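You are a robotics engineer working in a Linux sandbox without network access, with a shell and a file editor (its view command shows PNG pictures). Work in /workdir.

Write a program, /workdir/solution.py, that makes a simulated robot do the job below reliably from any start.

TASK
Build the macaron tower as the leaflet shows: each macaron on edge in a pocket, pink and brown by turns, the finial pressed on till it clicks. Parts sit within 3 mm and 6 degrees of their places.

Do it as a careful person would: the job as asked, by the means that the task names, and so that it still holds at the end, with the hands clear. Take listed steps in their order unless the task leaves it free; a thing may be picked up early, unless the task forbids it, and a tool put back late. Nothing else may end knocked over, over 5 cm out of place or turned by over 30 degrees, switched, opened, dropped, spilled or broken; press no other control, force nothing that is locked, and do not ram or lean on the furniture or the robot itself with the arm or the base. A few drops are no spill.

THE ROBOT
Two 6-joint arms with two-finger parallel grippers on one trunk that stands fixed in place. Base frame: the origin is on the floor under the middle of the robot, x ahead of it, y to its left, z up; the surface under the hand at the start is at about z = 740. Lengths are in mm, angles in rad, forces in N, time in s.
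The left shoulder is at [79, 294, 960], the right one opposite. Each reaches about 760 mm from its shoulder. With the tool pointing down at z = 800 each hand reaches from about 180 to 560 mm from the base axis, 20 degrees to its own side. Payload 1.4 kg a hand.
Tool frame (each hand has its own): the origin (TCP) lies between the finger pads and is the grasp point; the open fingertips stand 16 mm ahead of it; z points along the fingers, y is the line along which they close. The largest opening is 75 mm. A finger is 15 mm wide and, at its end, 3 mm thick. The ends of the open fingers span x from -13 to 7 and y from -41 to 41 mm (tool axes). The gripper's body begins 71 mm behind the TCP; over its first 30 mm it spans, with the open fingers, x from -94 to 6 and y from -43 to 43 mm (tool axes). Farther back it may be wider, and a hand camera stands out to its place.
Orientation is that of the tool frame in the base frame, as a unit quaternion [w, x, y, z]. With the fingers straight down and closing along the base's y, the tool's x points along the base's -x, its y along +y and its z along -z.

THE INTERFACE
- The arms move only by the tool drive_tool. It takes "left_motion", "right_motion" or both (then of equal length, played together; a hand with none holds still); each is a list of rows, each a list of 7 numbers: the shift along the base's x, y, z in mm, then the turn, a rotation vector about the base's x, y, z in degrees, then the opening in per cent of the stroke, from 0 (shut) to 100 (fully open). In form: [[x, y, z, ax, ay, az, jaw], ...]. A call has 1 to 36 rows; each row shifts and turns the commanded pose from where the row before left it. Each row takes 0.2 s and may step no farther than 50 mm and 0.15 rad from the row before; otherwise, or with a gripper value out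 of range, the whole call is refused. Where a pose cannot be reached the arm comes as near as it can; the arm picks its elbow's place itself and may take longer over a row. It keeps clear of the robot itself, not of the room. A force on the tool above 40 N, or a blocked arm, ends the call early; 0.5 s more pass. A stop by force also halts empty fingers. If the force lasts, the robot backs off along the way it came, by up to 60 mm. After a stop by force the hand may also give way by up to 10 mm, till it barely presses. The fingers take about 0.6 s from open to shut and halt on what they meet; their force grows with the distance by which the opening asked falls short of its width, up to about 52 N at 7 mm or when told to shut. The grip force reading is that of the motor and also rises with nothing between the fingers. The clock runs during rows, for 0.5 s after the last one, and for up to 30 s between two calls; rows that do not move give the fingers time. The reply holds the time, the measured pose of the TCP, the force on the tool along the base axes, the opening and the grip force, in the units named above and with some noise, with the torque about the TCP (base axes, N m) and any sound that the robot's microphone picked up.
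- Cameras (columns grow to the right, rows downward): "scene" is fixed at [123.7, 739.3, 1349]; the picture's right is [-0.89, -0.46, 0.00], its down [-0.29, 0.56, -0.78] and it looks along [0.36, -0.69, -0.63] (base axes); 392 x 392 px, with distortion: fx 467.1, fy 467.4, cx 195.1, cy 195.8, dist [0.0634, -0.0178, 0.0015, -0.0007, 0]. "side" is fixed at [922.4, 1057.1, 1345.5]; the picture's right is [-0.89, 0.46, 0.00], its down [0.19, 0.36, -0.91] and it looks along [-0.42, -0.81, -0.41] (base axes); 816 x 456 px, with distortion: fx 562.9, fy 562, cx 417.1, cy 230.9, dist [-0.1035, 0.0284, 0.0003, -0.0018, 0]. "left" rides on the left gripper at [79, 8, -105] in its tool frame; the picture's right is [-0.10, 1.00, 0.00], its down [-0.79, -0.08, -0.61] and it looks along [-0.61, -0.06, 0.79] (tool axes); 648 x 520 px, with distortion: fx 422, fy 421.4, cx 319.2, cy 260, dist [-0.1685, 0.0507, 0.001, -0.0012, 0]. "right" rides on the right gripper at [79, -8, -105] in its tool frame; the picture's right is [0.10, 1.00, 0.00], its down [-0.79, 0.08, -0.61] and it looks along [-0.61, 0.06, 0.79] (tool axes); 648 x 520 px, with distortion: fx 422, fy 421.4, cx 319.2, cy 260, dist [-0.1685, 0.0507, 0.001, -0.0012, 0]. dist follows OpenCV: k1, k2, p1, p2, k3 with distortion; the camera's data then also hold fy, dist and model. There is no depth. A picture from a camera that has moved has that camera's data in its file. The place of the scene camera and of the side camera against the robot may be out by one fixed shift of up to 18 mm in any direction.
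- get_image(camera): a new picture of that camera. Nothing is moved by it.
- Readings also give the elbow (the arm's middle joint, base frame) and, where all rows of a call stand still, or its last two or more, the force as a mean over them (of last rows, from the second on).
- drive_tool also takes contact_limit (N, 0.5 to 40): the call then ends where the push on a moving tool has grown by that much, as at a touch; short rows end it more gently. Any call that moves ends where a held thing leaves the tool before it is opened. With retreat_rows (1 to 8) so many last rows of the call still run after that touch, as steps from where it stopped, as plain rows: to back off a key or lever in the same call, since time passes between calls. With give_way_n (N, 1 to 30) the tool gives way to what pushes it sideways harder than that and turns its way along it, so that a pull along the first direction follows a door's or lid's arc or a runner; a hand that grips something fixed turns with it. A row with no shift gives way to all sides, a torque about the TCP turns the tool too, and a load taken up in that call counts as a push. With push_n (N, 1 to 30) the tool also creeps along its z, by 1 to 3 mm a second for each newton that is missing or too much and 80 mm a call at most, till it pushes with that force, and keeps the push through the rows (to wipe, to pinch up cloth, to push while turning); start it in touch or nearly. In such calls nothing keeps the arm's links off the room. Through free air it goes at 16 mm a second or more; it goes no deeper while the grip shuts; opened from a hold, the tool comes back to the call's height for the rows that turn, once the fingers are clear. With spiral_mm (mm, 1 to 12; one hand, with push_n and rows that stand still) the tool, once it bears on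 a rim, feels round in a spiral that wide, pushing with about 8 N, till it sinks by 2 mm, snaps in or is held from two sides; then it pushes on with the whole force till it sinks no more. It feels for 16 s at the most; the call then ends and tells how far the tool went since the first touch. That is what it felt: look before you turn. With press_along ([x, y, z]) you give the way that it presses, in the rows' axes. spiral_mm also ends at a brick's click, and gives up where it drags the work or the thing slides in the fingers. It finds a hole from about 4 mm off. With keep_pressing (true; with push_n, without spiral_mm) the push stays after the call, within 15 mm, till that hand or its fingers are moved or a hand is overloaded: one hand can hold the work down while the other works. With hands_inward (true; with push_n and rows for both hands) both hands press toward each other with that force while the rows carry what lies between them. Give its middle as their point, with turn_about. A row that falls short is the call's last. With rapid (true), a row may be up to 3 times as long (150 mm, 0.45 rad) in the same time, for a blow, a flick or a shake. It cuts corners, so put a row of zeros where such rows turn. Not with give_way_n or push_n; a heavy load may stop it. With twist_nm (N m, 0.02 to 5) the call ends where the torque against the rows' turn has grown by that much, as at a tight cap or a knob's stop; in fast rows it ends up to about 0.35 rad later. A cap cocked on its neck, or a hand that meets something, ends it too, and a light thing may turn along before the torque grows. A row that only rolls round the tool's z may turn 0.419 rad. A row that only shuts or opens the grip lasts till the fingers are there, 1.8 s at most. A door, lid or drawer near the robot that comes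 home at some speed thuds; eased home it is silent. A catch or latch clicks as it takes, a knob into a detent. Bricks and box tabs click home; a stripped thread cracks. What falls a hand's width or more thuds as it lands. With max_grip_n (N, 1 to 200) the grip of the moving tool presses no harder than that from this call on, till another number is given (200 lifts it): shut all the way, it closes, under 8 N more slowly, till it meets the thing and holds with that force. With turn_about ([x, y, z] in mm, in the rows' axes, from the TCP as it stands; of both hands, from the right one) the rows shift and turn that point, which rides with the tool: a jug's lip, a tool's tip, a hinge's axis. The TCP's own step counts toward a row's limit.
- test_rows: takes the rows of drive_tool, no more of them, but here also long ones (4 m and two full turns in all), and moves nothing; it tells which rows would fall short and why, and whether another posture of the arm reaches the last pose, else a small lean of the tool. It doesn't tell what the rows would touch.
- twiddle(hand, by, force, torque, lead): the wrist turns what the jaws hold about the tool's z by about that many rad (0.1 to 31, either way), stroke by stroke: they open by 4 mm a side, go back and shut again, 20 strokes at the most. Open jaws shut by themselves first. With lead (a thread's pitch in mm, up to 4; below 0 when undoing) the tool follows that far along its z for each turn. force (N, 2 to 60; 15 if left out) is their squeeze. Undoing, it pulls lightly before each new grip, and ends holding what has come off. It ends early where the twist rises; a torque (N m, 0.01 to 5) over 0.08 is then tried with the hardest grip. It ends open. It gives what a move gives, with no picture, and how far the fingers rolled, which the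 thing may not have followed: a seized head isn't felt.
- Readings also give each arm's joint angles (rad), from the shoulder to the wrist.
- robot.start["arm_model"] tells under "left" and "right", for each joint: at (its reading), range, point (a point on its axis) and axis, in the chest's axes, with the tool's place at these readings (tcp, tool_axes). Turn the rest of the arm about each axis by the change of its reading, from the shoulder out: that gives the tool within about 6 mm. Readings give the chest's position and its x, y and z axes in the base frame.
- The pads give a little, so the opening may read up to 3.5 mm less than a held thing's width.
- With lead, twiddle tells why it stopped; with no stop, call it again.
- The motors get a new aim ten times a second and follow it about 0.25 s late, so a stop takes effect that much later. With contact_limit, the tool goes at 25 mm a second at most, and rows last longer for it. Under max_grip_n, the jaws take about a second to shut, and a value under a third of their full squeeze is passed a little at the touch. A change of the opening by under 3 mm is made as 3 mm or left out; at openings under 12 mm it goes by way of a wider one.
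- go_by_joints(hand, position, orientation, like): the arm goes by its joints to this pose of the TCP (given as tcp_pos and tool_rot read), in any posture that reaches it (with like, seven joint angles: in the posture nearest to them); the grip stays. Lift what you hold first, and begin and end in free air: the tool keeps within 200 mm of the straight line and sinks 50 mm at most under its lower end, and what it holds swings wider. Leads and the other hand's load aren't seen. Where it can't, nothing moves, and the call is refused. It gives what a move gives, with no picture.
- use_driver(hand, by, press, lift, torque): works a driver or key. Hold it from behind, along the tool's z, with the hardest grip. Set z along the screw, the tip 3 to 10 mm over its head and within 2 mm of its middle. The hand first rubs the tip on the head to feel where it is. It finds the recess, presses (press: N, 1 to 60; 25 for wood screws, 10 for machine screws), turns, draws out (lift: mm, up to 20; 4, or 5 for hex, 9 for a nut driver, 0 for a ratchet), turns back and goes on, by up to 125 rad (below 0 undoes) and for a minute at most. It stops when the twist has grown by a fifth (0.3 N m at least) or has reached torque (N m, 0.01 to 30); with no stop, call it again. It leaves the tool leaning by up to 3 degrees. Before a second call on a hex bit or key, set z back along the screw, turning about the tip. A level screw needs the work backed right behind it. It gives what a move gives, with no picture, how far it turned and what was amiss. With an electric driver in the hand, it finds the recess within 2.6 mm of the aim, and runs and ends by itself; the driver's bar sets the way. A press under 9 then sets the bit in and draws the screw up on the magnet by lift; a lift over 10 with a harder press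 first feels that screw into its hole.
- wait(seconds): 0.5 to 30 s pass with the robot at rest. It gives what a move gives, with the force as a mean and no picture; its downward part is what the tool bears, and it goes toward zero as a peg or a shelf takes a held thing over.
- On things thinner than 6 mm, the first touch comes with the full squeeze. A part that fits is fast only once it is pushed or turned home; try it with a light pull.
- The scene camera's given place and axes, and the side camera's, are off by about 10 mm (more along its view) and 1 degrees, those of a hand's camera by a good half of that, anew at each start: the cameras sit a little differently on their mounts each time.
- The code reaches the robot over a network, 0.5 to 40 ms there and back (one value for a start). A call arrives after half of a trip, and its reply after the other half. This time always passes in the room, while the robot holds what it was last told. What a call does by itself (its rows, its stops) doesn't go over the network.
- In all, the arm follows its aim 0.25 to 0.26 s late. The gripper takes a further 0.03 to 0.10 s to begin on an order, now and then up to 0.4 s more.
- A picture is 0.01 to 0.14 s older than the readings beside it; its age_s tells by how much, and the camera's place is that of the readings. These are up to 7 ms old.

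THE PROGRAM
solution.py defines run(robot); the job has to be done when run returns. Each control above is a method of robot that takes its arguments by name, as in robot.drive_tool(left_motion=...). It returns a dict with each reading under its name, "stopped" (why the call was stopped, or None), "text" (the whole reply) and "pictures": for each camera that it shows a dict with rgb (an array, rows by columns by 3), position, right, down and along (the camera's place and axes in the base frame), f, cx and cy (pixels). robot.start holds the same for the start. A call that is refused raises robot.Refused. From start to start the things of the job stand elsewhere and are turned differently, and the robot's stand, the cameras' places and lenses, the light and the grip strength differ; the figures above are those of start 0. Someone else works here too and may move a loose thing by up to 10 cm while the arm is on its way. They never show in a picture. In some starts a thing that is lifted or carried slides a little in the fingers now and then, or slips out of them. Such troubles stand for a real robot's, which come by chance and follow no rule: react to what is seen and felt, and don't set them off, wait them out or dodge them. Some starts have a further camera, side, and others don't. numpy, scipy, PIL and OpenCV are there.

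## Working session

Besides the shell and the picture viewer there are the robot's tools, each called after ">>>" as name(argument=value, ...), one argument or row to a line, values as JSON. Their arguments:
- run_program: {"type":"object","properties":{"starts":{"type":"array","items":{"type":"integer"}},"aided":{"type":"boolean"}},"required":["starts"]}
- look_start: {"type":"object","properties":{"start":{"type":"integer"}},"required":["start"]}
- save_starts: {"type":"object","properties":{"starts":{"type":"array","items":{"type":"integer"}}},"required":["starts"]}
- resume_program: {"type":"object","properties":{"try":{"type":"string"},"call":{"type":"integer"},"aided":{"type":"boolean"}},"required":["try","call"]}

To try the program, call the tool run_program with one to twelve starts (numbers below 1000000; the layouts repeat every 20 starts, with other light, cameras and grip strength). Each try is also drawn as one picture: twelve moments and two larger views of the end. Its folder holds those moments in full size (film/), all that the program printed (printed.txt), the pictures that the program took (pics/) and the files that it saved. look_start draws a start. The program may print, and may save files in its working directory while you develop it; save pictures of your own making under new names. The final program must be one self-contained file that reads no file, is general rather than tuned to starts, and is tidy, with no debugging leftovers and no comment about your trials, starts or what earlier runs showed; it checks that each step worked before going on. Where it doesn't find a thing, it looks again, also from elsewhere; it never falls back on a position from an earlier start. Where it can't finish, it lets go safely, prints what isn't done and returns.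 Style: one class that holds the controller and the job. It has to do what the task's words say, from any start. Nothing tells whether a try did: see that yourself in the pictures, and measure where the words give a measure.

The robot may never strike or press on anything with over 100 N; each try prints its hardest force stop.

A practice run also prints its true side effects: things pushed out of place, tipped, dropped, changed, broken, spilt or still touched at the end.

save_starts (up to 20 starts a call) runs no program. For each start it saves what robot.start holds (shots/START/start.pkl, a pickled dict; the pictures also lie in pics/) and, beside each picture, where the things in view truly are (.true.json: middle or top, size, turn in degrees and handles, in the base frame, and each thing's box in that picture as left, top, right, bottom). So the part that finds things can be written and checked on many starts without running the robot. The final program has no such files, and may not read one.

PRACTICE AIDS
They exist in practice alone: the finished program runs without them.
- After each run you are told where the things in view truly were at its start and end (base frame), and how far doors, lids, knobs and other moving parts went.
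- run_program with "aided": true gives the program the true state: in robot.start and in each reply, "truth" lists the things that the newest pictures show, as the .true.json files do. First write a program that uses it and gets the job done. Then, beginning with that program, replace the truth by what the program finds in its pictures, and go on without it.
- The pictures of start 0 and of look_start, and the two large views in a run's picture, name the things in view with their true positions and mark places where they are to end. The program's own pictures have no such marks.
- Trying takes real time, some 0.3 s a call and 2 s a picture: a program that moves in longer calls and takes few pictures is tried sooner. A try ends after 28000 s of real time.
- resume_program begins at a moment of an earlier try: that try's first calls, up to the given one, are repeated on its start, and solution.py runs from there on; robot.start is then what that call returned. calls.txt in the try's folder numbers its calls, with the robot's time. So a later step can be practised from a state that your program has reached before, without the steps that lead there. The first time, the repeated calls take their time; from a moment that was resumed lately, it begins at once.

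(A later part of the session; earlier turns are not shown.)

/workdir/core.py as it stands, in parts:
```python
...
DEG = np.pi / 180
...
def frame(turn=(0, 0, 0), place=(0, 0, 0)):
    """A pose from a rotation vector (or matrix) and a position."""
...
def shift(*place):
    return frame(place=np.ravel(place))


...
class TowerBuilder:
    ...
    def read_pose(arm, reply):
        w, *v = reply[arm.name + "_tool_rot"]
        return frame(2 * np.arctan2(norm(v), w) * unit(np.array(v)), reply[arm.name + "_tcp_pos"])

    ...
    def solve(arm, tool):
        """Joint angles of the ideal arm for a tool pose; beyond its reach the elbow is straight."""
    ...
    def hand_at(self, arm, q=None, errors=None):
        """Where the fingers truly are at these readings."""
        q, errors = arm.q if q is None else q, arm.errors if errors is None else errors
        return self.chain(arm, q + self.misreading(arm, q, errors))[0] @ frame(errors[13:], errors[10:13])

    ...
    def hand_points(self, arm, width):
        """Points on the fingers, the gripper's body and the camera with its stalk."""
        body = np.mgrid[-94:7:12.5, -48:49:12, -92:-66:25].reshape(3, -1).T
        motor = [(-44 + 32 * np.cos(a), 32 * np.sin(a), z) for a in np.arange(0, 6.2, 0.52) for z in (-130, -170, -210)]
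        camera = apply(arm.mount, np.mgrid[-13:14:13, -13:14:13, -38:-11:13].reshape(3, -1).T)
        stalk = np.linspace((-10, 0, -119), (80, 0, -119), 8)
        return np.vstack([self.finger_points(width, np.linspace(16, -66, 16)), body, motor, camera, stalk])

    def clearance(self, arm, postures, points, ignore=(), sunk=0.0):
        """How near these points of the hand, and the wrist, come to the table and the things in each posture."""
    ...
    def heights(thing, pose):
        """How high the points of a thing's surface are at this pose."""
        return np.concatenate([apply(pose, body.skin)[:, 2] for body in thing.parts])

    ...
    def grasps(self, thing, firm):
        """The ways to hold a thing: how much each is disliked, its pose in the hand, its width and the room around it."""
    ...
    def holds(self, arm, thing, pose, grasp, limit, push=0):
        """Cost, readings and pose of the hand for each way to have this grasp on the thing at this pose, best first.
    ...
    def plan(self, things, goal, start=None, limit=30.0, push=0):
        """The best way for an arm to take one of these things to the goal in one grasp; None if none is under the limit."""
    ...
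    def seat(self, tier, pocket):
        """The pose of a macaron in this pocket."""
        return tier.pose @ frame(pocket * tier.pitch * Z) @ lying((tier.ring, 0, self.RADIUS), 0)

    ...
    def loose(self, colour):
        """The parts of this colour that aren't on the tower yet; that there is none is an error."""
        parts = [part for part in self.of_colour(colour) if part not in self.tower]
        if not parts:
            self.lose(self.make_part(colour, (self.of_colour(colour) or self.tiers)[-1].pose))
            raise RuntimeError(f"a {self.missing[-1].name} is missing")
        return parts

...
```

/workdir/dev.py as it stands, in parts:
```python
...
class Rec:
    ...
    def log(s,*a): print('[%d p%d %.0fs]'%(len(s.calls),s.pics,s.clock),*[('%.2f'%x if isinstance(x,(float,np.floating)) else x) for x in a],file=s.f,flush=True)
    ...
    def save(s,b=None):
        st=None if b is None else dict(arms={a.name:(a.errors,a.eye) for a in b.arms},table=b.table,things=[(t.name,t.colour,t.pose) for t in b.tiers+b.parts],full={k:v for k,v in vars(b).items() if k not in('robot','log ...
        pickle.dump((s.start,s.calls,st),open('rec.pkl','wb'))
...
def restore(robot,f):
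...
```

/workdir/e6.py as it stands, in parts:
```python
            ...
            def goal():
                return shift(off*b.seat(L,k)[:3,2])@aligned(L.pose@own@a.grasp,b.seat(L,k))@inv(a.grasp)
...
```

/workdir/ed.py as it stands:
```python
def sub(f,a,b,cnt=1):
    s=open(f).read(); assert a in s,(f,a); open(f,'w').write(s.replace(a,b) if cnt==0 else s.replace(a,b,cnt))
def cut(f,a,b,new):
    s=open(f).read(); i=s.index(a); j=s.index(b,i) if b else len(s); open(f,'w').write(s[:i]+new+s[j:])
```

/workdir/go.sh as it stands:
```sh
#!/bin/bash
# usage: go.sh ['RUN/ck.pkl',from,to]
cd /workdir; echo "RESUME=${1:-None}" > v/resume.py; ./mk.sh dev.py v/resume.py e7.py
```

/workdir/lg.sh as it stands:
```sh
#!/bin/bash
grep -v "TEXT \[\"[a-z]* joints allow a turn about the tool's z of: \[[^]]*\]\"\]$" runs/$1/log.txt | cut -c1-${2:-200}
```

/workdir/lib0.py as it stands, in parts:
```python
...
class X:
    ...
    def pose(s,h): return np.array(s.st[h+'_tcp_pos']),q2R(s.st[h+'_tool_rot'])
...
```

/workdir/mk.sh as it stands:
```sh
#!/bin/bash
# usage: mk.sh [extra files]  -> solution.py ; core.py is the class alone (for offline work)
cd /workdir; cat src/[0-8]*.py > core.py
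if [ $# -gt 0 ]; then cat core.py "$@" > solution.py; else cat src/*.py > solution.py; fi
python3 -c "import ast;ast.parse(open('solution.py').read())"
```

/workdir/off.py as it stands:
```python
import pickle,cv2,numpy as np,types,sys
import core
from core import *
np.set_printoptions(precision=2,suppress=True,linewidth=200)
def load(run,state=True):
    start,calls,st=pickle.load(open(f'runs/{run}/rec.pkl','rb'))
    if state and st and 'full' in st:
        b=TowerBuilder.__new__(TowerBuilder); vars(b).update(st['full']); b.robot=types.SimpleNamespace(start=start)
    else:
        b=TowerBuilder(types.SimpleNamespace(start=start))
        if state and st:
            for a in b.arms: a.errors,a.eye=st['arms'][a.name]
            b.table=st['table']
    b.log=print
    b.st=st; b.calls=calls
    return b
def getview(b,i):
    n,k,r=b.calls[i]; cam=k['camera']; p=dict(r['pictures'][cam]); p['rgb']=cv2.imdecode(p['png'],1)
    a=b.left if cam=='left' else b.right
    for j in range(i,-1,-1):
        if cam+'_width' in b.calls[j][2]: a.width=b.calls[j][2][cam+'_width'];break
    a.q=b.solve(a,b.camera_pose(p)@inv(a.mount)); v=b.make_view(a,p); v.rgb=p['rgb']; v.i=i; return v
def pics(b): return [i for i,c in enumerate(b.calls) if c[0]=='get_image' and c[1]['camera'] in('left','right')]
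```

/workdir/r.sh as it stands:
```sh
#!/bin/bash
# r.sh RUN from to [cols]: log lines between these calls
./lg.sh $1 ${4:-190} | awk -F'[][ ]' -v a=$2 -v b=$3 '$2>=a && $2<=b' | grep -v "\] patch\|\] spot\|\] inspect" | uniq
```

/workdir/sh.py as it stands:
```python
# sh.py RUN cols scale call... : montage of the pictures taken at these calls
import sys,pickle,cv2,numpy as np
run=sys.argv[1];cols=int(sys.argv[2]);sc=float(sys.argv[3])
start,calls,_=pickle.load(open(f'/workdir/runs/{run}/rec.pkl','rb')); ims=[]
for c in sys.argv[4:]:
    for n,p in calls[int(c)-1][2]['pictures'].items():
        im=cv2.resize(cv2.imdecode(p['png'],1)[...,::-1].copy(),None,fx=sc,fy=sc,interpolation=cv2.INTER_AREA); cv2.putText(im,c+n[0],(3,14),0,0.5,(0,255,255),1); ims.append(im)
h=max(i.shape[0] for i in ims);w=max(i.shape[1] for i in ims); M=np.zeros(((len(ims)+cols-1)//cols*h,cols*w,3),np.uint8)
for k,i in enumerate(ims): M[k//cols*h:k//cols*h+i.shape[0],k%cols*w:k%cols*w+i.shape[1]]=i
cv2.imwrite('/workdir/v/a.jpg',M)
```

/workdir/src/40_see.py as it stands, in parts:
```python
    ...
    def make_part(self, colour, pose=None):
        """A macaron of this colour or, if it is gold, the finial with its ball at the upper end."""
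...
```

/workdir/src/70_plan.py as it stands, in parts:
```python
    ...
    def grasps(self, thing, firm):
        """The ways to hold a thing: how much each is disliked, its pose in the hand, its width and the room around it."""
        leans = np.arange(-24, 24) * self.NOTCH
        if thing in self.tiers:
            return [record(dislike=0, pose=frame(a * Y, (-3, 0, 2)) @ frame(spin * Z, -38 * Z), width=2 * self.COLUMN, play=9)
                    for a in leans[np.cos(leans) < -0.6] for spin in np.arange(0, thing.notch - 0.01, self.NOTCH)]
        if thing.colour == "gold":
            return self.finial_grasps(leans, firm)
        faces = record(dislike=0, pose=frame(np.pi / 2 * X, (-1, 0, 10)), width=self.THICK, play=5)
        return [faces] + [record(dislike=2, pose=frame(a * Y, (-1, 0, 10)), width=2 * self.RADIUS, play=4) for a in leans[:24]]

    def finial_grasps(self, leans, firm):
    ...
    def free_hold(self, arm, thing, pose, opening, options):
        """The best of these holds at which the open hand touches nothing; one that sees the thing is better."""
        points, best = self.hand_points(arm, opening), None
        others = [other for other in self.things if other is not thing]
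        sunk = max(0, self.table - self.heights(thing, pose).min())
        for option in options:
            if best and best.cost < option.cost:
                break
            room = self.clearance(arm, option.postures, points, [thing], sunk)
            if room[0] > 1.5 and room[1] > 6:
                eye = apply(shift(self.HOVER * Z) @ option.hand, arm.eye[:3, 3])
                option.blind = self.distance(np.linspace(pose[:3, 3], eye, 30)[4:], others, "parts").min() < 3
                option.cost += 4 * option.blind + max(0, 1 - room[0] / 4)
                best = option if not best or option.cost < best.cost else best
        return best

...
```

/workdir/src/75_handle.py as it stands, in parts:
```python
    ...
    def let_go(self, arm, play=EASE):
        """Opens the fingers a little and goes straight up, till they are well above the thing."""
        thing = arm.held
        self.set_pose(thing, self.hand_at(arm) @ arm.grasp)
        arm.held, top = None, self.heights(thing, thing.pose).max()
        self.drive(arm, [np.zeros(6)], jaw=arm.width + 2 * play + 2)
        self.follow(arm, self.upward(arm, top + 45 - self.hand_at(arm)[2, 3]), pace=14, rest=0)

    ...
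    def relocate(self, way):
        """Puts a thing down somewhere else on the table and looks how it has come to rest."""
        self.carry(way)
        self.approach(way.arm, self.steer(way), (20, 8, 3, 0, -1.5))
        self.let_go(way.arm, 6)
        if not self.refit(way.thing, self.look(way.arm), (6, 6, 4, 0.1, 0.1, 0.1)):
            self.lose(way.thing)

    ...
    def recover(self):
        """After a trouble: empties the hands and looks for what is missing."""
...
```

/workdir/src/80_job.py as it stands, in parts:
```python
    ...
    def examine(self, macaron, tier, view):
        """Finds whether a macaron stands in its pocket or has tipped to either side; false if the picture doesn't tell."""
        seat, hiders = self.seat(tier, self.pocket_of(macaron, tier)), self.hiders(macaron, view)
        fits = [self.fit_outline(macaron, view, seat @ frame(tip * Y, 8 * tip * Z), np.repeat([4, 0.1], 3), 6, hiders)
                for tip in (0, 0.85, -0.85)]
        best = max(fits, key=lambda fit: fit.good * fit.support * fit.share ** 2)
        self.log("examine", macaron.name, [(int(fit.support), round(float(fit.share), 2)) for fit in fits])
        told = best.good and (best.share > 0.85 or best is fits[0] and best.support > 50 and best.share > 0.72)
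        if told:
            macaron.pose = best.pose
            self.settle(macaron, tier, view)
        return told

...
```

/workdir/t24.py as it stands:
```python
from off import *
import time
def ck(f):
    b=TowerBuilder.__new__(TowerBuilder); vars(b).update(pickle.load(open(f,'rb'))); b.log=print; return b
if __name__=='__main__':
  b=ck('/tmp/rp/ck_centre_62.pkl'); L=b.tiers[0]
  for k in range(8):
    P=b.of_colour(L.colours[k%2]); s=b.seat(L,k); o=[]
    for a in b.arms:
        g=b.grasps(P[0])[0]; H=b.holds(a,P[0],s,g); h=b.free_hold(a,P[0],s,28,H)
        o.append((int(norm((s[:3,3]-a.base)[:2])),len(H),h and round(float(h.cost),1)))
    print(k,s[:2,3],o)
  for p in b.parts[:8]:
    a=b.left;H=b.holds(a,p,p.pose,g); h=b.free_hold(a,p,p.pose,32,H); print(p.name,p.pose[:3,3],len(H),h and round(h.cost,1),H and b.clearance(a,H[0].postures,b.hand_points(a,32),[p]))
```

View /workdir/runs/026_start9/film.png

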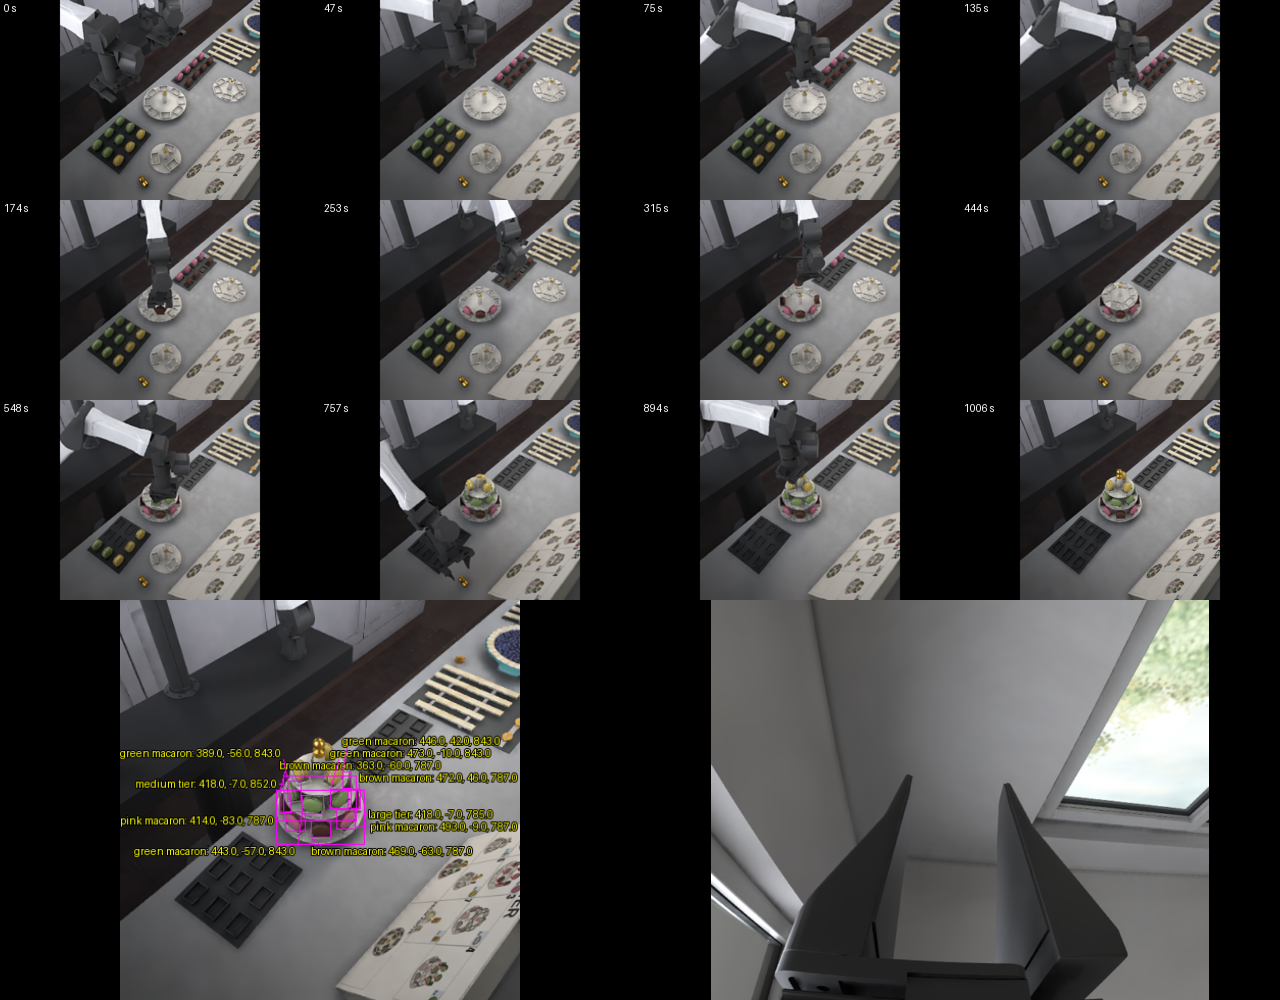

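```bash
cd /workdir && python3 - <<'E'
from ed import *
sub('src/80_job.py','told = best.good and (best.share > 0.85 or best is fits[0] and best.support > 50 and best.share > 0.72)','told = best.good and best.support > 45 and best.share > (0.72 if best is fits[0] else 0.85)')
E
./go.sh; ./r.sh 019_start14 440 580 170 | grep -v patch | head -70
```

```text
[440 p98 755s] refit yellow macaron 97 1.00 [-0.54 -3.01  1.4   0.01  0.13 -0.53]
[445 p98 761s] took yellow macaron [ 1.62  0.62 -0.15  0.02 -0.11  0.56] 21.10 6.50
[447 p99 767s] refit small tier 63 1.00 [-2.99  0.08  1.55  0.66  0.24 -1.41]
[447 p99 767s] held yellow macaron 44 1.00 [-1.69  0.09  1.29 -0.03 -0.09 -0.88] 21.10
[451 p100 770s] refit small tier 58 1.00 [ 0.19 -0.22 -0.73  0.48  0.26  0.2 ]
[451 p100 770s] held yellow macaron 44 1.00 [-0.1   0.02  0.16 -0.04  0.03 -0.02] 21.10
[458 p101 776s] refit small tier 56 0.97 [-0.24  0.6   0.58  0.47  0.78  0.62]
[458 p101 776s] refit yellow macaron 98 1.00 [ 2.35  3.01 -4.64 -2.23 -0.42 -0.03]
[458 p101 776s] RESULT [-4.18 -3.13 -0.28] [-2.08  0.42]
[458 p101 776s] TROUBLE the yellow macaron doesn't stand in its pocket
[458 p101 776s] WAY right yellow macaron [ 425.48 -234.38  753.65] 12.24 41.00 [-0.03  0.55  2.17  0.03  0.89 -1.08] [ 0.39  0.99  1.59  0.87  2.3  -1.  ] False False
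[460 p102 789s] refit yellow macaron 101 0.92 [-1.35 -4.79 -0.27  1.06 -0.44 -0.47]
[465 p102 795s] took yellow macaron [0.19 0.3  0.27 0.21 0.01 0.11] 40.90 4.70
[467 p103 800s] held yellow macaron 67 1.00 [ 0.53 -0.03  0.13  0.02 -1.69 -0.2 ] 40.90
[475 p104 808s] refit yellow macaron 12 0.13 [ 0.16 -3.51  2.1   3.28 -0.69  1.3 ]
[477 p105 814s] WAY right yellow macaron [ 418.04 -360.18  754.33] 11.99 41.00 [ 0.01  0.44  2.44 -0.42  2.06  0.63] [ 0.45  1.04  1.47  0.92  2.3  -1.02] False False
[479 p106 825s] refit yellow macaron 108 1.00 [-3.4   0.71  1.69 -0.65  1.36 -0.09]
[484 p106 832s] took yellow macaron [ 0.87 -0.36  0.41 -0.14 -0.06 -0.13] 40.70 5.10
[487 p107 840s] held yellow macaron 68 1.00 [-0.55 -0.    3.56  0.03 -3.9  -0.15] 40.70
[495 p108 848s] refit yellow macaron 15 0.17 [ 0.91  2.46 -0.7  -1.26 -0.35 -2.64]
[497 p109 853s] WAY right yellow macaron [ 447.03 -321.52  753.04] 11.94 41.00 [-0.01  0.47  2.43 -0.56  1.69  0.15] [ 0.53  1.05  1.46  0.93  2.3  -1.02] False False
[499 p110 865s] refit yellow macaron 103 0.95 [-4.17 -2.04  2.02 -0.54  0.37  1.67]
[504 p110 872s] took yellow macaron [-0.11  0.32 -0.47 -0.06 -0.3  -0.21] 40.70 5.60
[506 p111 878s] held yellow macaron 68 1.00 [-0.31  0.01  3.1   0.05 -4.54 -0.35] 40.70
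[514 p112 887s] refit yellow macaron 87 1.00 [-10.55  -1.53  -4.31   0.96   0.3    0.4 ]
[514 p112 887s] WAY right yellow macaron [ 429.84 -251.84  758.32] 0.54 22.00 [0.14 0.77 1.6  0.69 1.57 0.01] [0.9  0.54 1.37 1.02 1.54 0.02] False False
[516 p113 893s] refit yellow macaron 96 1.00 [ 3.97 -4.4   2.28 -0.97 -0.14  0.18]
[521 p113 900s] took yellow macaron [ 0.14 -0.48 -1.54  0.2   0.   -0.4 ] 20.90 4.30
[523 p114 904s] refit small tier 58 0.97 [ 0.44 -0.34 -0.45  0.01  0.09 -0.4 ]
[523 p114 904s] held yellow macaron 38 0.88 [-1.79  0.07  1.05 -0.56  0.12 -0.39] 20.90
[527 p115 908s] refit small tier 30 0.55 [-0.4   4.11 -2.36  0.12 -0.62  1.76]
[527 p115 908s] TROUBLE the small tier isn't where it was
[538 p117 936s] refit small tier 54 0.96 [-0.    0.18 -0.34  0.05 -0.04  0.05]
[538 p117 936s] WAY left yellow macaron [305.1   12.74 906.46] 0.20 22.00 [0.74 0.44 1.52 1.15 1.55 1.65] [ 0.96  0.5   1.45  1.16  1.56 -1.28] False False
[541 p118 947s] refit yellow macaron 96 1.00 [-0.34  1.6  -4.57 -0.44 -0.16  0.22]
[546 p118 954s] took yellow macaron [ 0.7   0.3  -1.98 -0.05 -0.16  0.2 ] 21.60 3.10
[549 p119 964s] refit small tier 61 0.95 [-2.35  2.03  1.   -1.81 -0.78  1.17]
[549 p119 964s] held yellow macaron 45 0.98 [-0.41  0.1   0.65 -0.25  1.08 -0.59] 21.30
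[553 p120 968s] refit small tier 56 1.00 [ 0.38 -0.52  0.1  -0.17 -0.02 -0.34]
[553 p120 968s] held yellow macaron 46 0.98 [-0.5  -0.    3.32 -0.01  2.41  0.48] 21.30
[560 p121 974s] refit small tier 59 0.97 [-0.53  0.74  0.75 -0.12  0.03  0.28]
[560 p121 974s] refit yellow macaron 96 1.00 [-1.62 -1.59 -3.72  0.36  0.92 -0.47]
[560 p121 974s] RESULT [-2.17  2.41 -0.2 ] [0.87 0.99]
[560 p121 974s] WAY right yellow macaron [ 434.15 -256.07  759.88] 0.04 22.00 [ 0.13  0.78  1.58  0.7   1.58 -0.01] [0.69 0.5  1.43 1.15 1.6  0.87] False False
[563 p122 984s] refit yellow macaron 96 1.00 [ 2.49  1.28 -1.46  0.06  0.01  0.02]
[568 p122 991s] took yellow macaron [ 0.68  0.12 -0.42  0.03 -0.04 -0.02] 20.90 5.40
[570 p123 995s] refit small tier 66 0.97 [ 2.69 -1.55 -2.92  1.19 -0.    0.24]
[570 p123 995s] held yellow macaron 47 1.00 [ 0.84  0.13 -0.9  -0.64  1.14 -0.9 ] 20.90
[574 p124 998s] refit small tier 61 0.99 [ 0.69 -0.7  -1.17  0.43 -0.18 -0.17]
[574 p124 998s] held yellow macaron 46 1.00 [-0.03 -0.01  0.    0.37 -0.06  0.13] 20.90
```

```bash
cd /workdir && python3 sh.py 019_start14 3 0.6 467 475 477 487 495 514; python3 - <<'E'
from off import *
b=load('019_start14')
for i in list(range(466,475))+list(range(486,495))+list(range(505,514)):
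    n,k,r=b.calls[i]
    if n=='drive_tool':
        m=np.array(k['right_motion']); P=b.read_pose(b.right,r); H=b.hand_at(b.right,b.solve(b.right,P)); print(i+1,len(m),m[:,:6].sum(0),m[-1,6].round(),'|',H[:3,3],H[:3,2],H[:3,0],r['right_width'],r['right_wrist_force'])
E
```

```text
468 6 [ -0.63  -2.08 -21.87  -2.6   -0.89  -0.61] 0.0 | [ 418.36 -304.07  789.24] [-0.03 -0.72 -0.69] [-0.02 -0.69  0.72] 40.9 [-4.4, -2.9, 3.0]
469 4 [  1.61   1.27 -11.88  -0.06  -0.09   0.02] 0.0 | [ 420.55 -302.73  777.84] [-0.03 -0.72 -0.69] [-0.02 -0.69  0.72] 40.9 [-4.7, -3.9, 3.5]
470 2 [-0.18  0.06 -5.29 -0.06 -0.1   0.02] 0.0 | [ 420.67 -302.15  773.17] [-0.03 -0.72 -0.69] [-0.02 -0.69  0.72] 40.9 [-4.5, -3.0, 3.2]
471 2 [-0.24 -0.3  -3.48 -0.03 -0.08  0.01] 0.0 | [ 421.05 -302.85  768.97] [-0.02 -0.73 -0.68] [-0.02 -0.68  0.73] 40.9 [-2.5, -2.4, 2.8]
472 2 [-0.42  0.12 -1.26  0.11 -0.    0.01] 0.0 | [ 421.54 -302.37  768.35] [-0.02 -0.73 -0.68] [-0.02 -0.68  0.73] 40.9 [0.1, -0.3, 3.1]
473 1 [0. 0. 0. 0. 0. 0.] 73.0 | [ 422.54 -303.31  769.09] [-0.01 -0.73 -0.68] [-0.03 -0.68  0.73] 54.8 [4.2, 1.4, 5.1]
474 5 [ 0.03  0.01 42.17  0.03 -0.08  0.  ] 73.0 | [ 423.06 -302.81  807.22] [-0.01 -0.73 -0.68] [-0.03 -0.68  0.73] 55.0 [5.0, 2.5, -3.7]
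488 6 [ -1.94   0.85 -19.03  -4.86   0.9    0.49] 0.0 | [ 439.34 -271.06  791.8 ] [ 0.04 -0.74 -0.67] [ 0.05 -0.67  0.74] 40.7 [-5.1, -4.8, 3.1]
489 4 [  0.06   0.41 -12.21  -0.42  -0.46  -0.35] 0.0 | [ 437.35 -271.77  781.1 ] [ 0.03 -0.75 -0.66] [ 0.05 -0.65  0.75] 40.7 [-5.3, -4.7, 3.4]
490 2 [ 2.18  1.41 -6.27  0.16 -0.45 -0.05] 0.0 | [ 439.53 -271.02  774.86] [ 0.03 -0.76 -0.65] [ 0.05 -0.65  0.76] 40.7 [-4.3, -3.4, 4.1]
491 2 [ 0.07  0.41 -3.09  0.19 -0.39 -0.06] 0.0 | [ 439.38 -270.37  771.99] [ 0.04 -0.75 -0.66] [ 0.04 -0.66  0.75] 40.7 [-2.3, -2.4, 2.7]
492 2 [ 0.13 -0.01 -1.71  0.03 -0.09 -0.06] 0.0 | [ 439.9  -270.    771.35] [ 0.04 -0.75 -0.66] [ 0.04 -0.66  0.75] 40.7 [-5.4, -4.3, 3.7]
493 1 [0. 0. 0. 0. 0. 0.] 73.0 | [ 439.85 -270.29  771.76] [ 0.04 -0.76 -0.65] [ 0.04 -0.65  0.76] 54.6 [1.7, -0.4, 2.8]
494 5 [-0.07 -0.04 42.16  0.03 -0.06  0.  ] 73.0 | [ 440.93 -269.5   808.01] [ 0.05 -0.75 -0.66] [ 0.03 -0.65  0.76] 54.8 [0.6, -0.2, -3.5]
507 6 [ -2.01   3.88 -20.58  -4.95  -0.89  -0.41] 0.0 | [ 440.96 -241.15  792.  ] [ 0.1  -0.74 -0.66] [ 0.09 -0.65  0.75] 40.7 [-4.9, -4.9, 2.6]
508 4 [ -1.67  -0.23 -12.1   -0.18  -0.05  -0.14] 0.0 | [ 438.44 -241.31  782.01] [ 0.09 -0.75 -0.66] [ 0.09 -0.65  0.75] 40.7 [0.3, -1.6, 3.5]
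509 2 [ 0.41 -0.06 -6.5  -0.06 -0.29 -0.18] 0.0 | [ 437.11 -241.68  774.22] [ 0.09 -0.75 -0.65] [ 0.09 -0.64  0.76] 40.7 [-4.9, -3.9, 2.5]
510 2 [ 1.56  0.26 -2.23  0.09 -0.27 -0.17] 0.0 | [ 439.26 -241.61  772.14] [ 0.09 -0.75 -0.65] [ 0.09 -0.65  0.76] 40.7 [-5.5, -4.4, 3.9]
511 2 [-0.15  0.14 -1.53  0.06 -0.13 -0.1 ] 0.0 | [ 439.38 -241.7   772.27] [ 0.09 -0.75 -0.65] [ 0.09 -0.64  0.76] 40.7 [-5.5, -4.5, 5.1]
512 1 [0. 0. 0. 0. 0. 0.] 73.0 | [ 438.04 -243.01  774.19] [ 0.09 -0.76 -0.64] [ 0.09 -0.63  0.77] 54.6 [3.1, 5.0, 3.8]
513 5 [-0.08 -0.05 42.15  0.04 -0.06  0.  ] 73.0 | [ 440.18 -241.38  809.82] [ 0.11 -0.76 -0.64] [ 0.07 -0.64  0.76] 54.8 [5.2, 4.5, -4.3]
```

View /workdir/v/a.jpg

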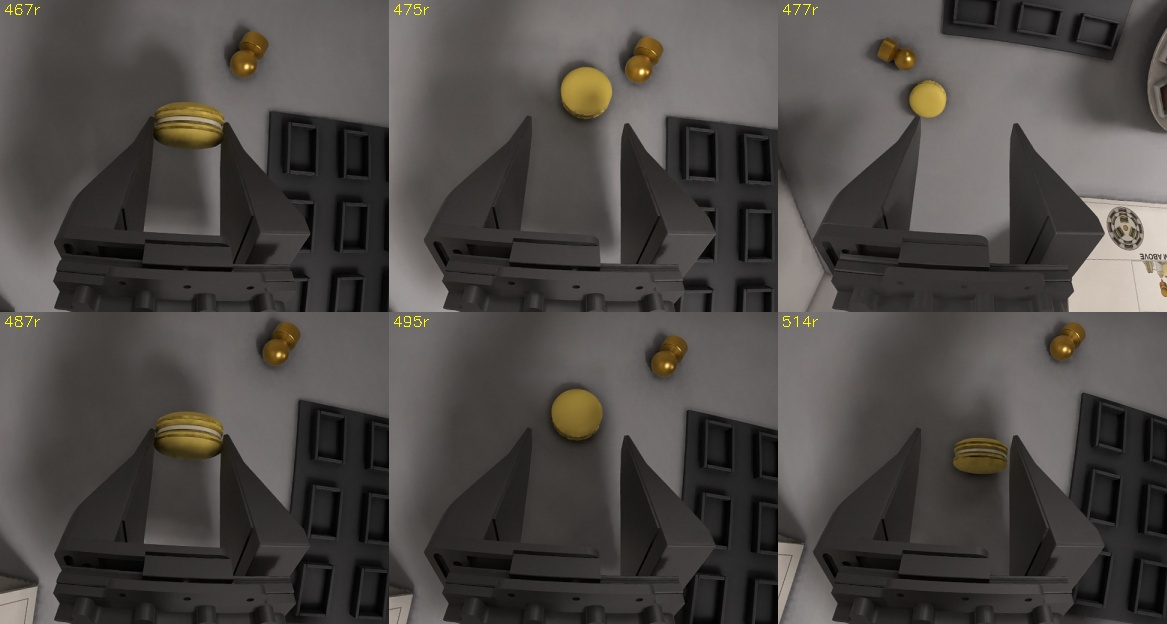

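```bash
cd /workdir && cat > t50.py <<'E'
from t24 import *
import glob
for r in sys.argv[1:]:
    for tag,ti in (('centre',0),('stackm',1),('stacks',2)):
        b=ck(glob.glob(f'runs/{r}/ck_{tag}*')[0]); b.shunned=[]; T=b.tiers[ti]; M=b.loose(T.colours[0])[0]; out=[]
        rests=[p for p in b.rests(M) if abs(p[2,2])>0.9]
        for k in range(T.pockets):
            for j in range(T.pockets):
                if j!=k:
                    m=b.make_part(T.colours[0],b.seat(T,j)); b.parts.append(m)
            ws=[w for w in (b.plan([M],b.seat(T,k),p,40) for p in rests[:3]) if w]
            out.append('%.0f'%min(w.cost for w in ws) if ws else '--')
            del b.parts[-(T.pockets-1):]
        print(r,T.name,T.pose[:2,3].round(),*out,flush=True)
E
(timeout 500 python3 t50.py 024_start0 024_start4 024_start9 > /tmp/a.txt 2>&1 & timeout 500 python3 t50.py 024_start1 024_start3 024_start15 > /tmp/b.txt 2>&1; wait); cat /tmp/a.txt /tmp/b.txt
```

```text
024_start0 large tier [385.  36.] 15 -- -- 12 -- -- 15 --
024_start0 medium tier [386.  35.] 14 15 16 11 -- 13
024_start0 small tier [391.  37.] 14 15 18
024_start4 large tier [411. -67.] -- -- -- -- 13 15 -- 15
024_start4 medium tier [413. -67.] 16 11 -- -- 15 15
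024_start4 small tier [411. -65.] 19 15 12
024_start9 large tier [413. -12.] -- -- 15 15 17 16 15 --
024_start9 medium tier [416. -12.] 15 16 12 -- -- 15
024_start9 small tier [415. -12.] 19 14 15
024_start1 large tier [413. -76.] -- -- -- 12 15 19 13 --
024_start1 medium tier [416. -76.] 11 -- -- 15 13 16
024_start1 small tier [414. -79.] 11 20 12
024_start3 large tier [423.  87.] -- 15 -- 15 15 -- -- --
024_start3 medium tier [424.  88.] 11 14 11 12 -- --
024_start3 small tier [423.  87.] 11 11 18
024_start15 large tier [370.  48.] -- -- 15 15 -- -- -- 15
024_start15 medium tier [374.  50.] 11 15 13 15 -- --
024_start15 small tier [374.  51.] 15 18 15
```

```bash
cd /workdir && python3 - <<'E'
from ed import *
sub('src/75_handle.py','''(20, 8, 3, 0, -1.5))
        self.let_go(way.arm, 6)''','''(20, 8, 4, 2.5))
        self.let_go(way.arm, 9)''')
E
ls runs/024_start9/ck_* | xargs -n1 basename | tr '\n' ' '; cat > e8.py <<'E'
def run(robot):
    R,b=restore(robot,'024_start9/ck_stackm_249.pkl')
    try:
        M=b.loose('green')[0]
        for k in range(14):
            if b.missing:
                near=b.missing[-1].pose[:3,3]; b.recover(); M=min(b.loose('green'),key=lambda p:norm(p.pose[:3,3]-near))
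            flat=abs(M.pose[2,2])>0.7
            rests=[r for r in b.rests(M) if (abs(r[2,2])>0.7)!=flat]
            ways=sorted([w for w in (b.plan([M],r) for r in rests) if w],key=lambda w:w.cost)
            w=ways[min(k//2%4,len(ways)-1)] if flat else ways[0]
            b.relocate(w); b.log('RES','stand' if flat else 'lay',bool(b.missing),M.pose[:3,3],M.pose[:3,2],w.goal[:3,3])
        print('BUILT')
    except Exception: b.log(traceback.format_exc()); print('EXC')
    finally: R.save(b)
E
./mk.sh dev.py e8.py
```

```text
ck_centre_61.pkl ck_crown_528.pkl ck_large_229.pkl ck_last_534.pkl ck_medium_372.pkl ck_overf_490.pkl ck_overf_519.pkl ck_overm_239.pkl ck_overs_383.pkl ck_small_459.pkl ck_stackm_249.pkl ck_stacks_392.pkl ck_survey_49.pkl 
```

>>> resume_program(
  try="024_start9",
  call=249,
)

```text
start 9: the program ran to its end; ended at 435 s after 0 calls; force stops 0; side effects: none; picture: runs/027_start9/film.png
truly, at the start (base frame, mm): large tier middle [428.0, 13.0, 785.0], turned 89.0 degrees; pink macaron middle [381.0, 186.0, 765.0], turned -88.0 degrees; brown macaron middle [437.0, 188.0, 765.0], turned -88.0 degrees; pink macaron middle [379.0, 252.0, 765.0], turned -88.0 degrees; brown macaron middle [435.0, 254.0, 765.0], turned -88.0 degrees; pink macaron middle [377.0, 318.0, 765.0], turned -88.0 degrees; brown macaron middle [433.0, 320.0, 765.0], turned -88.0 degrees; pink macaron middle [375.0, 384.0, 765.0], turned -88.0 degrees; brown macaron middle [431.0, 386.0, 765.0], turned -88.0 degrees; medium tier middle [605.0, 289.0, 774.0], turned -102.0 degrees; green macaron middle [419.0, -313.0, 765.0], turned -84.0 degrees; green macaron middle [412.0, -247.0, 765.0], turned -84.0 degrees; green macaron middle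 [406.0, -182.0, 765.0], turned -84.0 degrees; green macaron middle [363.0, -319.0, 765.0], turned -84.0 degrees; green macaron middle [356.0, -253.0, 765.0], turned -84.0 degrees; green macaron middle [350.0, -187.0, 765.0], turned -84.0 degrees
truly, at the end (base frame, mm): large tier middle [418.0, -7.0, 785.0], turned 88.0 degrees; pink macaron middle [414.0, -83.0, 787.0], turned -3.0 degrees; brown macaron middle [472.0, 46.0, 787.0], turned -47.0 degrees; pink macaron middle [493.0, -10.0, 787.0], turned 88.0 degrees; brown macaron middle [363.0, -60.0, 787.0], turned -47.0 degrees; pink macaron middle [420.0, 69.0, 787.0], turned 178.0 degrees; brown macaron middle [469.0, -63.0, 787.0], turned -140.0 degrees; pink macaron middle [342.0, -5.0, 787.0], turned 88.0 degrees; brown macaron middle [366.0, 50.0, 787.0], turned -137.0 degrees; medium tier middle [418.0, -7.0, 852.0], turned 87.0 degrees; green macaron middle [419.0, -313.0, 765.0], turned -84.0 degrees; green macaron middle [412.0, -247.0, 765.0], turned -84.0 degrees; green macaron middle [406.0, -182.0, 765.0], turned -84.0 degrees; green macaron middle [363.0, -319.0, 765.0], turned -84.0 degrees; green macaron middle [356.0, -253.0, 765.0], turned -84.0 degrees; green macaron middle [350.0, -187.0, 765.0], turned -84.0 degrees
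EXC
```

```bash
cd /workdir && cat runs/027_start9/log.txt | tail -8; cat > t51.py <<'E'
from t24 import *
b=ck('runs/024_start9/ck_stackm_249.pkl'); b.shunned=[]
for M in b.loose('green'):
    print(M.pose[:3,3],[ (w and round(w.cost)) for w in (b.plan([M],r) for r in b.rests(M))])
E
python3 t51.py
```

```text
[0 p0 0s] Traceback (most recent call last):
  File "solution.py", line 1510, in run
    w=ways[min(k//2%4,len(ways)-1)] if flat else ways[0]
                                                 ~~~~^^^
IndexError: list index out of range

[ 349.83 -258.92  765.93] [None, None, None, None, 4, 2, None, 5, 10, None, None, None, None, None, None, None, 10, None]
[ 411.91 -319.82  766.37] [None, None, None, 19, 4, 2, 21, 5, 10, None, None, None, None, None, None, None, 10, 19]
[ 345.89 -196.08  766.95] [None, None, 8, None, 4, 2, None, 5, 10, None, None, 10, None, None, 11, None, 10, None]
[ 356.1  -328.28  765.43] [None, None, None, 15, None, 2, 17, 5, None, None, None, None, None, None, None, None, 10, 19]
[ 400.43 -186.31  767.53] [17, None, 27, 19, 4, 2, 19, 5, 10, 17, None, None, 17, None, None, 18, 10, 19]
[ 406.02 -254.42  765.41] [None, None, None, 20, 5, 2, 21, 5, 10, None, None, None, None, None, None, None, 10, 23]
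```

```bash
cd /workdir && sed -i "s/M=b.loose('green')\[0\]/M=b.loose('green')[4]/; s/b.plan(\[M\],r)/b.plan([M],r,limit=45)/" e8.py && ./mk.sh dev.py e8.py
```

```text
(no output)
```

>>> resume_program(
  try="024_start9",
  call=249,
)

```text
start 9: the program ran to its end; ended at 492 s after 32 calls; force stops 0; side effects: none; picture: runs/028_start9/film.png
truly, at the start (base frame, mm): large tier middle [428.0, 13.0, 785.0], turned 89.0 degrees; pink macaron middle [381.0, 186.0, 765.0], turned -88.0 degrees; brown macaron middle [437.0, 188.0, 765.0], turned -88.0 degrees; pink macaron middle [379.0, 252.0, 765.0], turned -88.0 degrees; brown macaron middle [435.0, 254.0, 765.0], turned -88.0 degrees; pink macaron middle [377.0, 318.0, 765.0], turned -88.0 degrees; brown macaron middle [433.0, 320.0, 765.0], turned -88.0 degrees; pink macaron middle [375.0, 384.0, 765.0], turned -88.0 degrees; brown macaron middle [431.0, 386.0, 765.0], turned -88.0 degrees; medium tier middle [605.0, 289.0, 774.0], turned -102.0 degrees; green macaron middle [419.0, -313.0, 765.0], turned -84.0 degrees; green macaron middle [412.0, -247.0, 765.0], turned -84.0 degrees; green macaron middle [406.0, -182.0, 765.0], turned -84.0 degrees; green macaron middle [363.0, -319.0, 765.0], turned -84.0 degrees; green macaron middle [356.0, -253.0, 765.0], turned -84.0 degrees; green macaron middle [350.0, -187.0, 765.0], turned -84.0 degrees
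truly, at the end (base frame, mm): large tier middle [418.0, -7.0, 785.0], turned 88.0 degrees; pink macaron middle [414.0, -83.0, 787.0], turned -3.0 degrees; brown macaron middle [472.0, 46.0, 787.0], turned -47.0 degrees; pink macaron middle [493.0, -10.0, 787.0], turned 88.0 degrees; brown macaron middle [363.0, -60.0, 787.0], turned -47.0 degrees; pink macaron middle [420.0, 69.0, 787.0], turned 178.0 degrees; brown macaron middle [469.0, -63.0, 787.0], turned -140.0 degrees; pink macaron middle [342.0, -5.0, 787.0], turned 88.0 degrees; brown macaron middle [366.0, 50.0, 787.0], turned -137.0 degrees; medium tier middle [418.0, -7.0, 852.0], turned 87.0 degrees; green macaron middle [419.0, -313.0, 765.0], turned -84.0 degrees; green macaron middle [412.0, -247.0, 765.0], turned -84.0 degrees; green macaron middle [582.0, 89.0, 761.0], turned -112.0 degrees; green macaron middle [363.0, -319.0, 765.0], turned -84.0 degrees; green macaron middle [356.0, -253.0, 765.0], turned -84.0 degrees; green macaron middle [350.0, -187.0, 765.0], turned -84.0 degrees
EXC
```

```bash
cd /workdir && cut -c1-200 runs/028_start9/log.txt | tail -22; cat > t51.py <<'E'
from off import *
b=load('028_start9')
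M=min(b.loose('green'),key=lambda p:norm(p.pose[:2,3]-[582,89])); print(M.pose)
for r in b.rests(M): print(r[:3,3],r[:3,2],(lambda w:w and round(w.cost))(b.plan([M],r,limit=45)))
E
python3 t51.py
```

```text
[0 p0 0s] WAY left green macaron [ 400.43 -186.31  767.53] 16.66 41.00 [1.12 1.29 0.74 0.74 2.4  1.06] [ 0.46  1.09  1.32  0.73  2.23 -1.61] False False
[2 p1 442s] refit green macaron 64 0.92 [-1.4  -1.56  2.57 -0.08  0.21 -0.2 ]
[7 p1 450s] took green macaron [ 1.25 -0.65 -0.05 -0.11 -1.04  0.08] 40.20 7.40
[9 p2 457s] held green macaron 66 1.00 [-1.68  0.14 -0.25 -0.13 -1.52 -0.79] 40.20
[16 p3 464s] refit green macaron 77 1.00 [-1.11 -1.97  0.84 -1.47 -0.96 -0.29]
[16 p3 464s] RES lay False [539.01 208.25 755.1 ] [ 0.01 -0.03 -1.  ] [540.   210.   752.37]
[16 p3 464s] WAY left green macaron [539.01 208.25 755.1 ] 12.78 41.00 [ 0.49  1.16  1.24  0.79  2.34 -1.5 ] [ 0.38  0.9   1.57 -0.08  1.57  0.02] False False
[18 p4 470s] refit green macaron 69 1.00 [-0.6  -0.17 -1.59 -0.14  0.05 -0.09]
[23 p4 477s] took green macaron [-0.45  1.53  7.27  2.26  0.63 -0.93] 40.50 2.20
[25 p5 484s] held green macaron 68 0.93 [0.5  0.22 4.35 0.27 1.16 1.31] 40.80
[32 p6 492s] refit green macaron 99 1.00 [-0.33  0.65 -0.01 -1.12 -2.53 -0.49]
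[32 p6 492s] RES stand False [578.84  80.38 763.84] [ 0.92 -0.4   0.05] [580.    80.   761.87]
[32 p6 492s] Traceback (most recent call last):
  File "solution.py", line 1510, in run
    w=ways[min(k//2%4,len(ways)-1)] if flat else ways[0]
                                                 ~~~~^^^
IndexError: list index out of range

[[  0.06   0.4    0.92 578.84]
 [  0.01   0.92  -0.4   80.38]
 [ -1.     0.03   0.05 763.84]
 [  0.     0.     0.     1.  ]]
[530.   280.   752.37] [0. 0. 1.] None
[530.   280.   761.87] [ 1.   -0.04  0.  ] 7
[530.   280.   761.87] [0.04 1.   0.  ] 7
[540.   -90.   752.37] [0. 0. 1.] None
[540.   -90.   761.87] [0.92 0.4  0.  ] None
[540.   -90.   761.87] [-0.4   0.92  0.  ] 11
[560.    10.   752.37] [0. 0. 1.] None
[560.    10.   761.87] [ 0.86 -0.5   0.  ] 10
[560.    10.   761.87] [0.5  0.86 0.  ] None
[540.   210.   752.37] [0. 0. 1.] None
[540.   210.   761.87] [ 0.98 -0.18  0.  ] 7
[540.   210.   761.87] [0.18 0.98 0.  ] 8
[510.   100.   752.37] [0. 0. 1.] None
[510.   100.   761.87] [ 0.91 -0.41  0.  ] 7
[510.   100.   761.87] [0.41 0.91 0.  ] 8
[580.    80.   752.37] [0. 0. 1.] None
[580.    80.   761.87] [ 0.92 -0.39  0.  ] 9
[580.    80.   761.87] [0.39 0.92 0.  ] None
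```

```bash
cd /workdir && python3 - <<'E'
from ed import *
sub('src/70_plan.py','''        sunk = max(0, self.table - self.heights(thing, pose).min())
''','''        sunk = self.table - self.heights(thing, pose).min()
        sunk *= sunk > -8
''')
sub('e8.py','rests=[r for r in b.rests(M) if (abs(r[2,2])>0.7)!=flat]','rests=[shift(0,0,0 if flat else 9)@r for r in b.rests(M) if (abs(r[2,2])>0.7)!=flat]')
E
./mk.sh dev.py e8.py; sed -i 's/^M=min.*/M=min(b.loose("green"),key=lambda p:norm(p.pose[:2,3]-[582,89])); M.pose=shift(539,208,755)/' t51.py; python3 t51.py
```

```text
[530.   280.   752.37] [0. 0. 1.] 2
[530.   280.   761.87] [ 1.   -0.04  0.  ] None
[530.   280.   761.87] [0.04 1.   0.  ] 16
[540.   -90.   752.37] [0. 0. 1.] None
[540.   -90.   761.87] [0.92 0.4  0.  ] None
[540.   -90.   761.87] [-0.4   0.92  0.  ] None
[560.    10.   752.37] [0. 0. 1.] 8
[560.    10.   761.87] [ 0.86 -0.5   0.  ] None
[560.    10.   761.87] [0.5  0.86 0.  ] None
[540.   210.   752.37] [0. 0. 1.] 3
[540.   210.   761.87] [ 0.98 -0.18  0.  ] None
[540.   210.   761.87] [0.18 0.98 0.  ] None
[510.   100.   752.37] [0. 0. 1.] 3
[510.   100.   761.87] [ 0.91 -0.41  0.  ] None
[510.   100.   761.87] [0.41 0.91 0.  ] None
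[580.    80.   752.37] [0. 0. 1.] 6
[580.    80.   761.87] [ 0.92 -0.39  0.  ] None
[580.    80.   761.87] [0.39 0.92 0.  ] None
```

```bash
cd /workdir && cat > t51.py <<'E'
from off import *
b=load('028_start9'); a=b.left
M=min(b.loose("green"),key=lambda p:norm(p.pose[:2,3]-[582,89])); M.pose=shift(539,208,755)
R=list(b.rests(M))
print(a.limits.T)
for name,pose,op in (('flat',M.pose,49),('edge',R[10],47),('edge90',R[11],47)):
  print(name)
  for g in b.grasps(M,False)[1:]:
    H=b.holds(a,M,pose,g,45)
    ang=np.degrees(np.arctan2(g.pose[0,2],g.pose[2,2]))
    if abs(abs(ang)%90-45)>16: continue
    o=[(round(h.cost),*b.clearance(a,h.postures[:1],b.hand_points(a,op),[M],b.table-b.heights(M,pose).min()).round().astype(int).tolist()) for h in H]
    print('  %.0f'%ang,len(H),o[:9])
E
python3 t51.py
```

```text
[[-2.58 -1.54  0.03 -1.54  0.03 -2.06]
 [ 3.02  2.06  3.05  1.54  3.11  2.06]]
flat
  -150 28 [(3, 3), (3, 3), (3, 3), (3, 3), (3, 3), (3, 3), (3, 3), (3, 3), (3, 3)]
  -142 26 [(5, 2), (5, 2), (5, 2), (5, 2), (5, 2), (5, 2), (5, 2), (5, 2), (5, 2)]
  -135 24 [(7, 2), (7, 2), (7, 2), (7, 2), (7, 2), (7, 2), (7, 2), (7, 2), (7, 2)]
  -127 24 [(10, -6), (10, -6), (10, -6), (10, -6), (10, -6), (10, -6), (10, -6), (10, -6), (10, -6)]
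  -120 22 [(13, -20), (13, -20), (13, -20), (13, -20), (13, -20), (13, -20), (13, -20), (13, -20), (13, -20)]
  -60 6 [(5, -31), (5, -31), (5, -31), (5, -31), (7, -31), (7, -31)]
  -53 8 [(4, -16), (4, -16), (4, -16), (4, -16), (5, -16), (5, -16), (5, -16), (5, -16)]
  -45 9 [(3, -3), (3, -2), (3, -3), (3, -2), (3, -1), (4, 0), (4, -5), (4, -2), (6, 0)]
  -37 10 [(2, 5), (2, 5), (2, 5), (2, 5), (2, 5), (3, 5), (3, 5), (3, 5), (4, 5)]
  -30 10 [(1, 5), (1, 5), (2, 5), (2, 5), (2, 5), (2, 5), (2, 5), (2, 5), (2, 5)]
edge
  -150 0 []
  -142 0 []
  -135 0 []
  -127 0 []
  -120 0 []
  -60 1 [(3, 12)]
  -53 1 [(5, 11)]
  -45 1 [(7, 11)]
  -37 1 [(10, -1)]
  -30 1 [(13, -11)]
edge90
  -150 0 []
  -142 0 []
  -135 0 []
  -127 0 []
  -120 2 [(4, 14), (4, 14)]
  -60 2 [(4, 12), (4, 12)]
  -53 2 [(6, 11), (6, 3)]
  -45 2 [(10, 11), (10, 0)]
  -37 0 []
  -30 0 []
```

```bash
cd /workdir && python3 - <<'E'
from ed import *
sub('src/70_plan.py','pose=frame(a * Y, (-1, 0, 10)), width=2 * self.RADIUS, play=4) for a in leans[:24]]','pose=frame(a * Y, (-1, 0, 10)), width=2 * self.RADIUS, play=4)\n                          for a in leans[:24] - 3 * DEG]')
E
./mk.sh dev.py e8.py; (timeout 500 python3 t50.py 024_start0 024_start4 > /tmp/a.txt 2>&1 & timeout 500 python3 t50.py 024_start1 024_start3 > /tmp/b.txt 2>&1; wait); cat /tmp/a.txt /tmp/b.txt
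```

```text
024_start0 large tier [385.  36.] 14 -- -- 11 -- -- -- 15
024_start0 medium tier [386.  35.] 14 14 15 11 -- 13
024_start0 small tier [391.  37.] 13 14 18
024_start4 large tier [411. -67.] -- -- -- 14 14 -- -- --
024_start4 medium tier [413. -67.] 18 11 -- -- 14 14
024_start4 small tier [411. -65.] 20 14 12
024_start1 large tier [413. -76.] -- -- -- 13 15 19 12 --
024_start1 medium tier [416. -76.] 11 -- -- 14 13 17
024_start1 small tier [414. -79.] 11 21 12
024_start3 large tier [423.  87.] 15 16 16 14 14 -- -- --
024_start3 medium tier [424.  88.] 11 14 11 12 -- --
024_start3 small tier [423.  87.] 11 11 18
```

>>> resume_program(
  try="024_start9",
  call=249,
)

```text
start 9: the program ran to its end; ended at 873 s after 231 calls; force stops 0; side effects: none; picture: runs/029_start9/film.png
truly, at the start (base frame, mm): large tier middle [428.0, 13.0, 785.0], turned 89.0 degrees; pink macaron middle [381.0, 186.0, 765.0], turned -88.0 degrees; brown macaron middle [437.0, 188.0, 765.0], turned -88.0 degrees; pink macaron middle [379.0, 252.0, 765.0], turned -88.0 degrees; brown macaron middle [435.0, 254.0, 765.0], turned -88.0 degrees; pink macaron middle [377.0, 318.0, 765.0], turned -88.0 degrees; brown macaron middle [433.0, 320.0, 765.0], turned -88.0 degrees; pink macaron middle [375.0, 384.0, 765.0], turned -88.0 degrees; brown macaron middle [431.0, 386.0, 765.0], turned -88.0 degrees; medium tier middle [605.0, 289.0, 774.0], turned -102.0 degrees; green macaron middle [419.0, -313.0, 765.0], turned -84.0 degrees; green macaron middle [412.0, -247.0, 765.0], turned -84.0 degrees; green macaron middle [406.0, -182.0, 765.0], turned -84.0 degrees; green macaron middle [363.0, -319.0, 765.0], turned -84.0 degrees; green macaron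 middle [356.0, -253.0, 765.0], turned -84.0 degrees; green macaron middle [350.0, -187.0, 765.0], turned -84.0 degrees
truly, at the end (base frame, mm): large tier middle [418.0, -7.0, 785.0], turned 88.0 degrees; pink macaron middle [414.0, -83.0, 787.0], turned -3.0 degrees; brown macaron middle [472.0, 46.0, 787.0], turned -47.0 degrees; pink macaron middle [493.0, -10.0, 787.0], turned 88.0 degrees; brown macaron middle [363.0, -60.0, 787.0], turned -47.0 degrees; pink macaron middle [420.0, 69.0, 787.0], turned 178.0 degrees; brown macaron middle [469.0, -63.0, 787.0], turned -140.0 degrees; pink macaron middle [342.0, -5.0, 787.0], turned 88.0 degrees; brown macaron middle [366.0, 50.0, 787.0], turned -137.0 degrees; medium tier middle [418.0, -7.0, 852.0], turned 87.0 degrees; green macaron middle [419.0, -313.0, 765.0], turned -84.0 degrees; green macaron middle [412.0, -247.0, 765.0], turned -84.0 degrees; green macaron middle [543.0, 222.0, 761.0], turned 79.0 degrees; green macaron middle [363.0, -319.0, 765.0], turned -84.0 degrees; green macaron middle [357.0, -253.0, 765.0], turned -84.0 degrees; green macaron middle [350.0, -187.0, 765.0], turned -84.0 degrees
BUILT
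```

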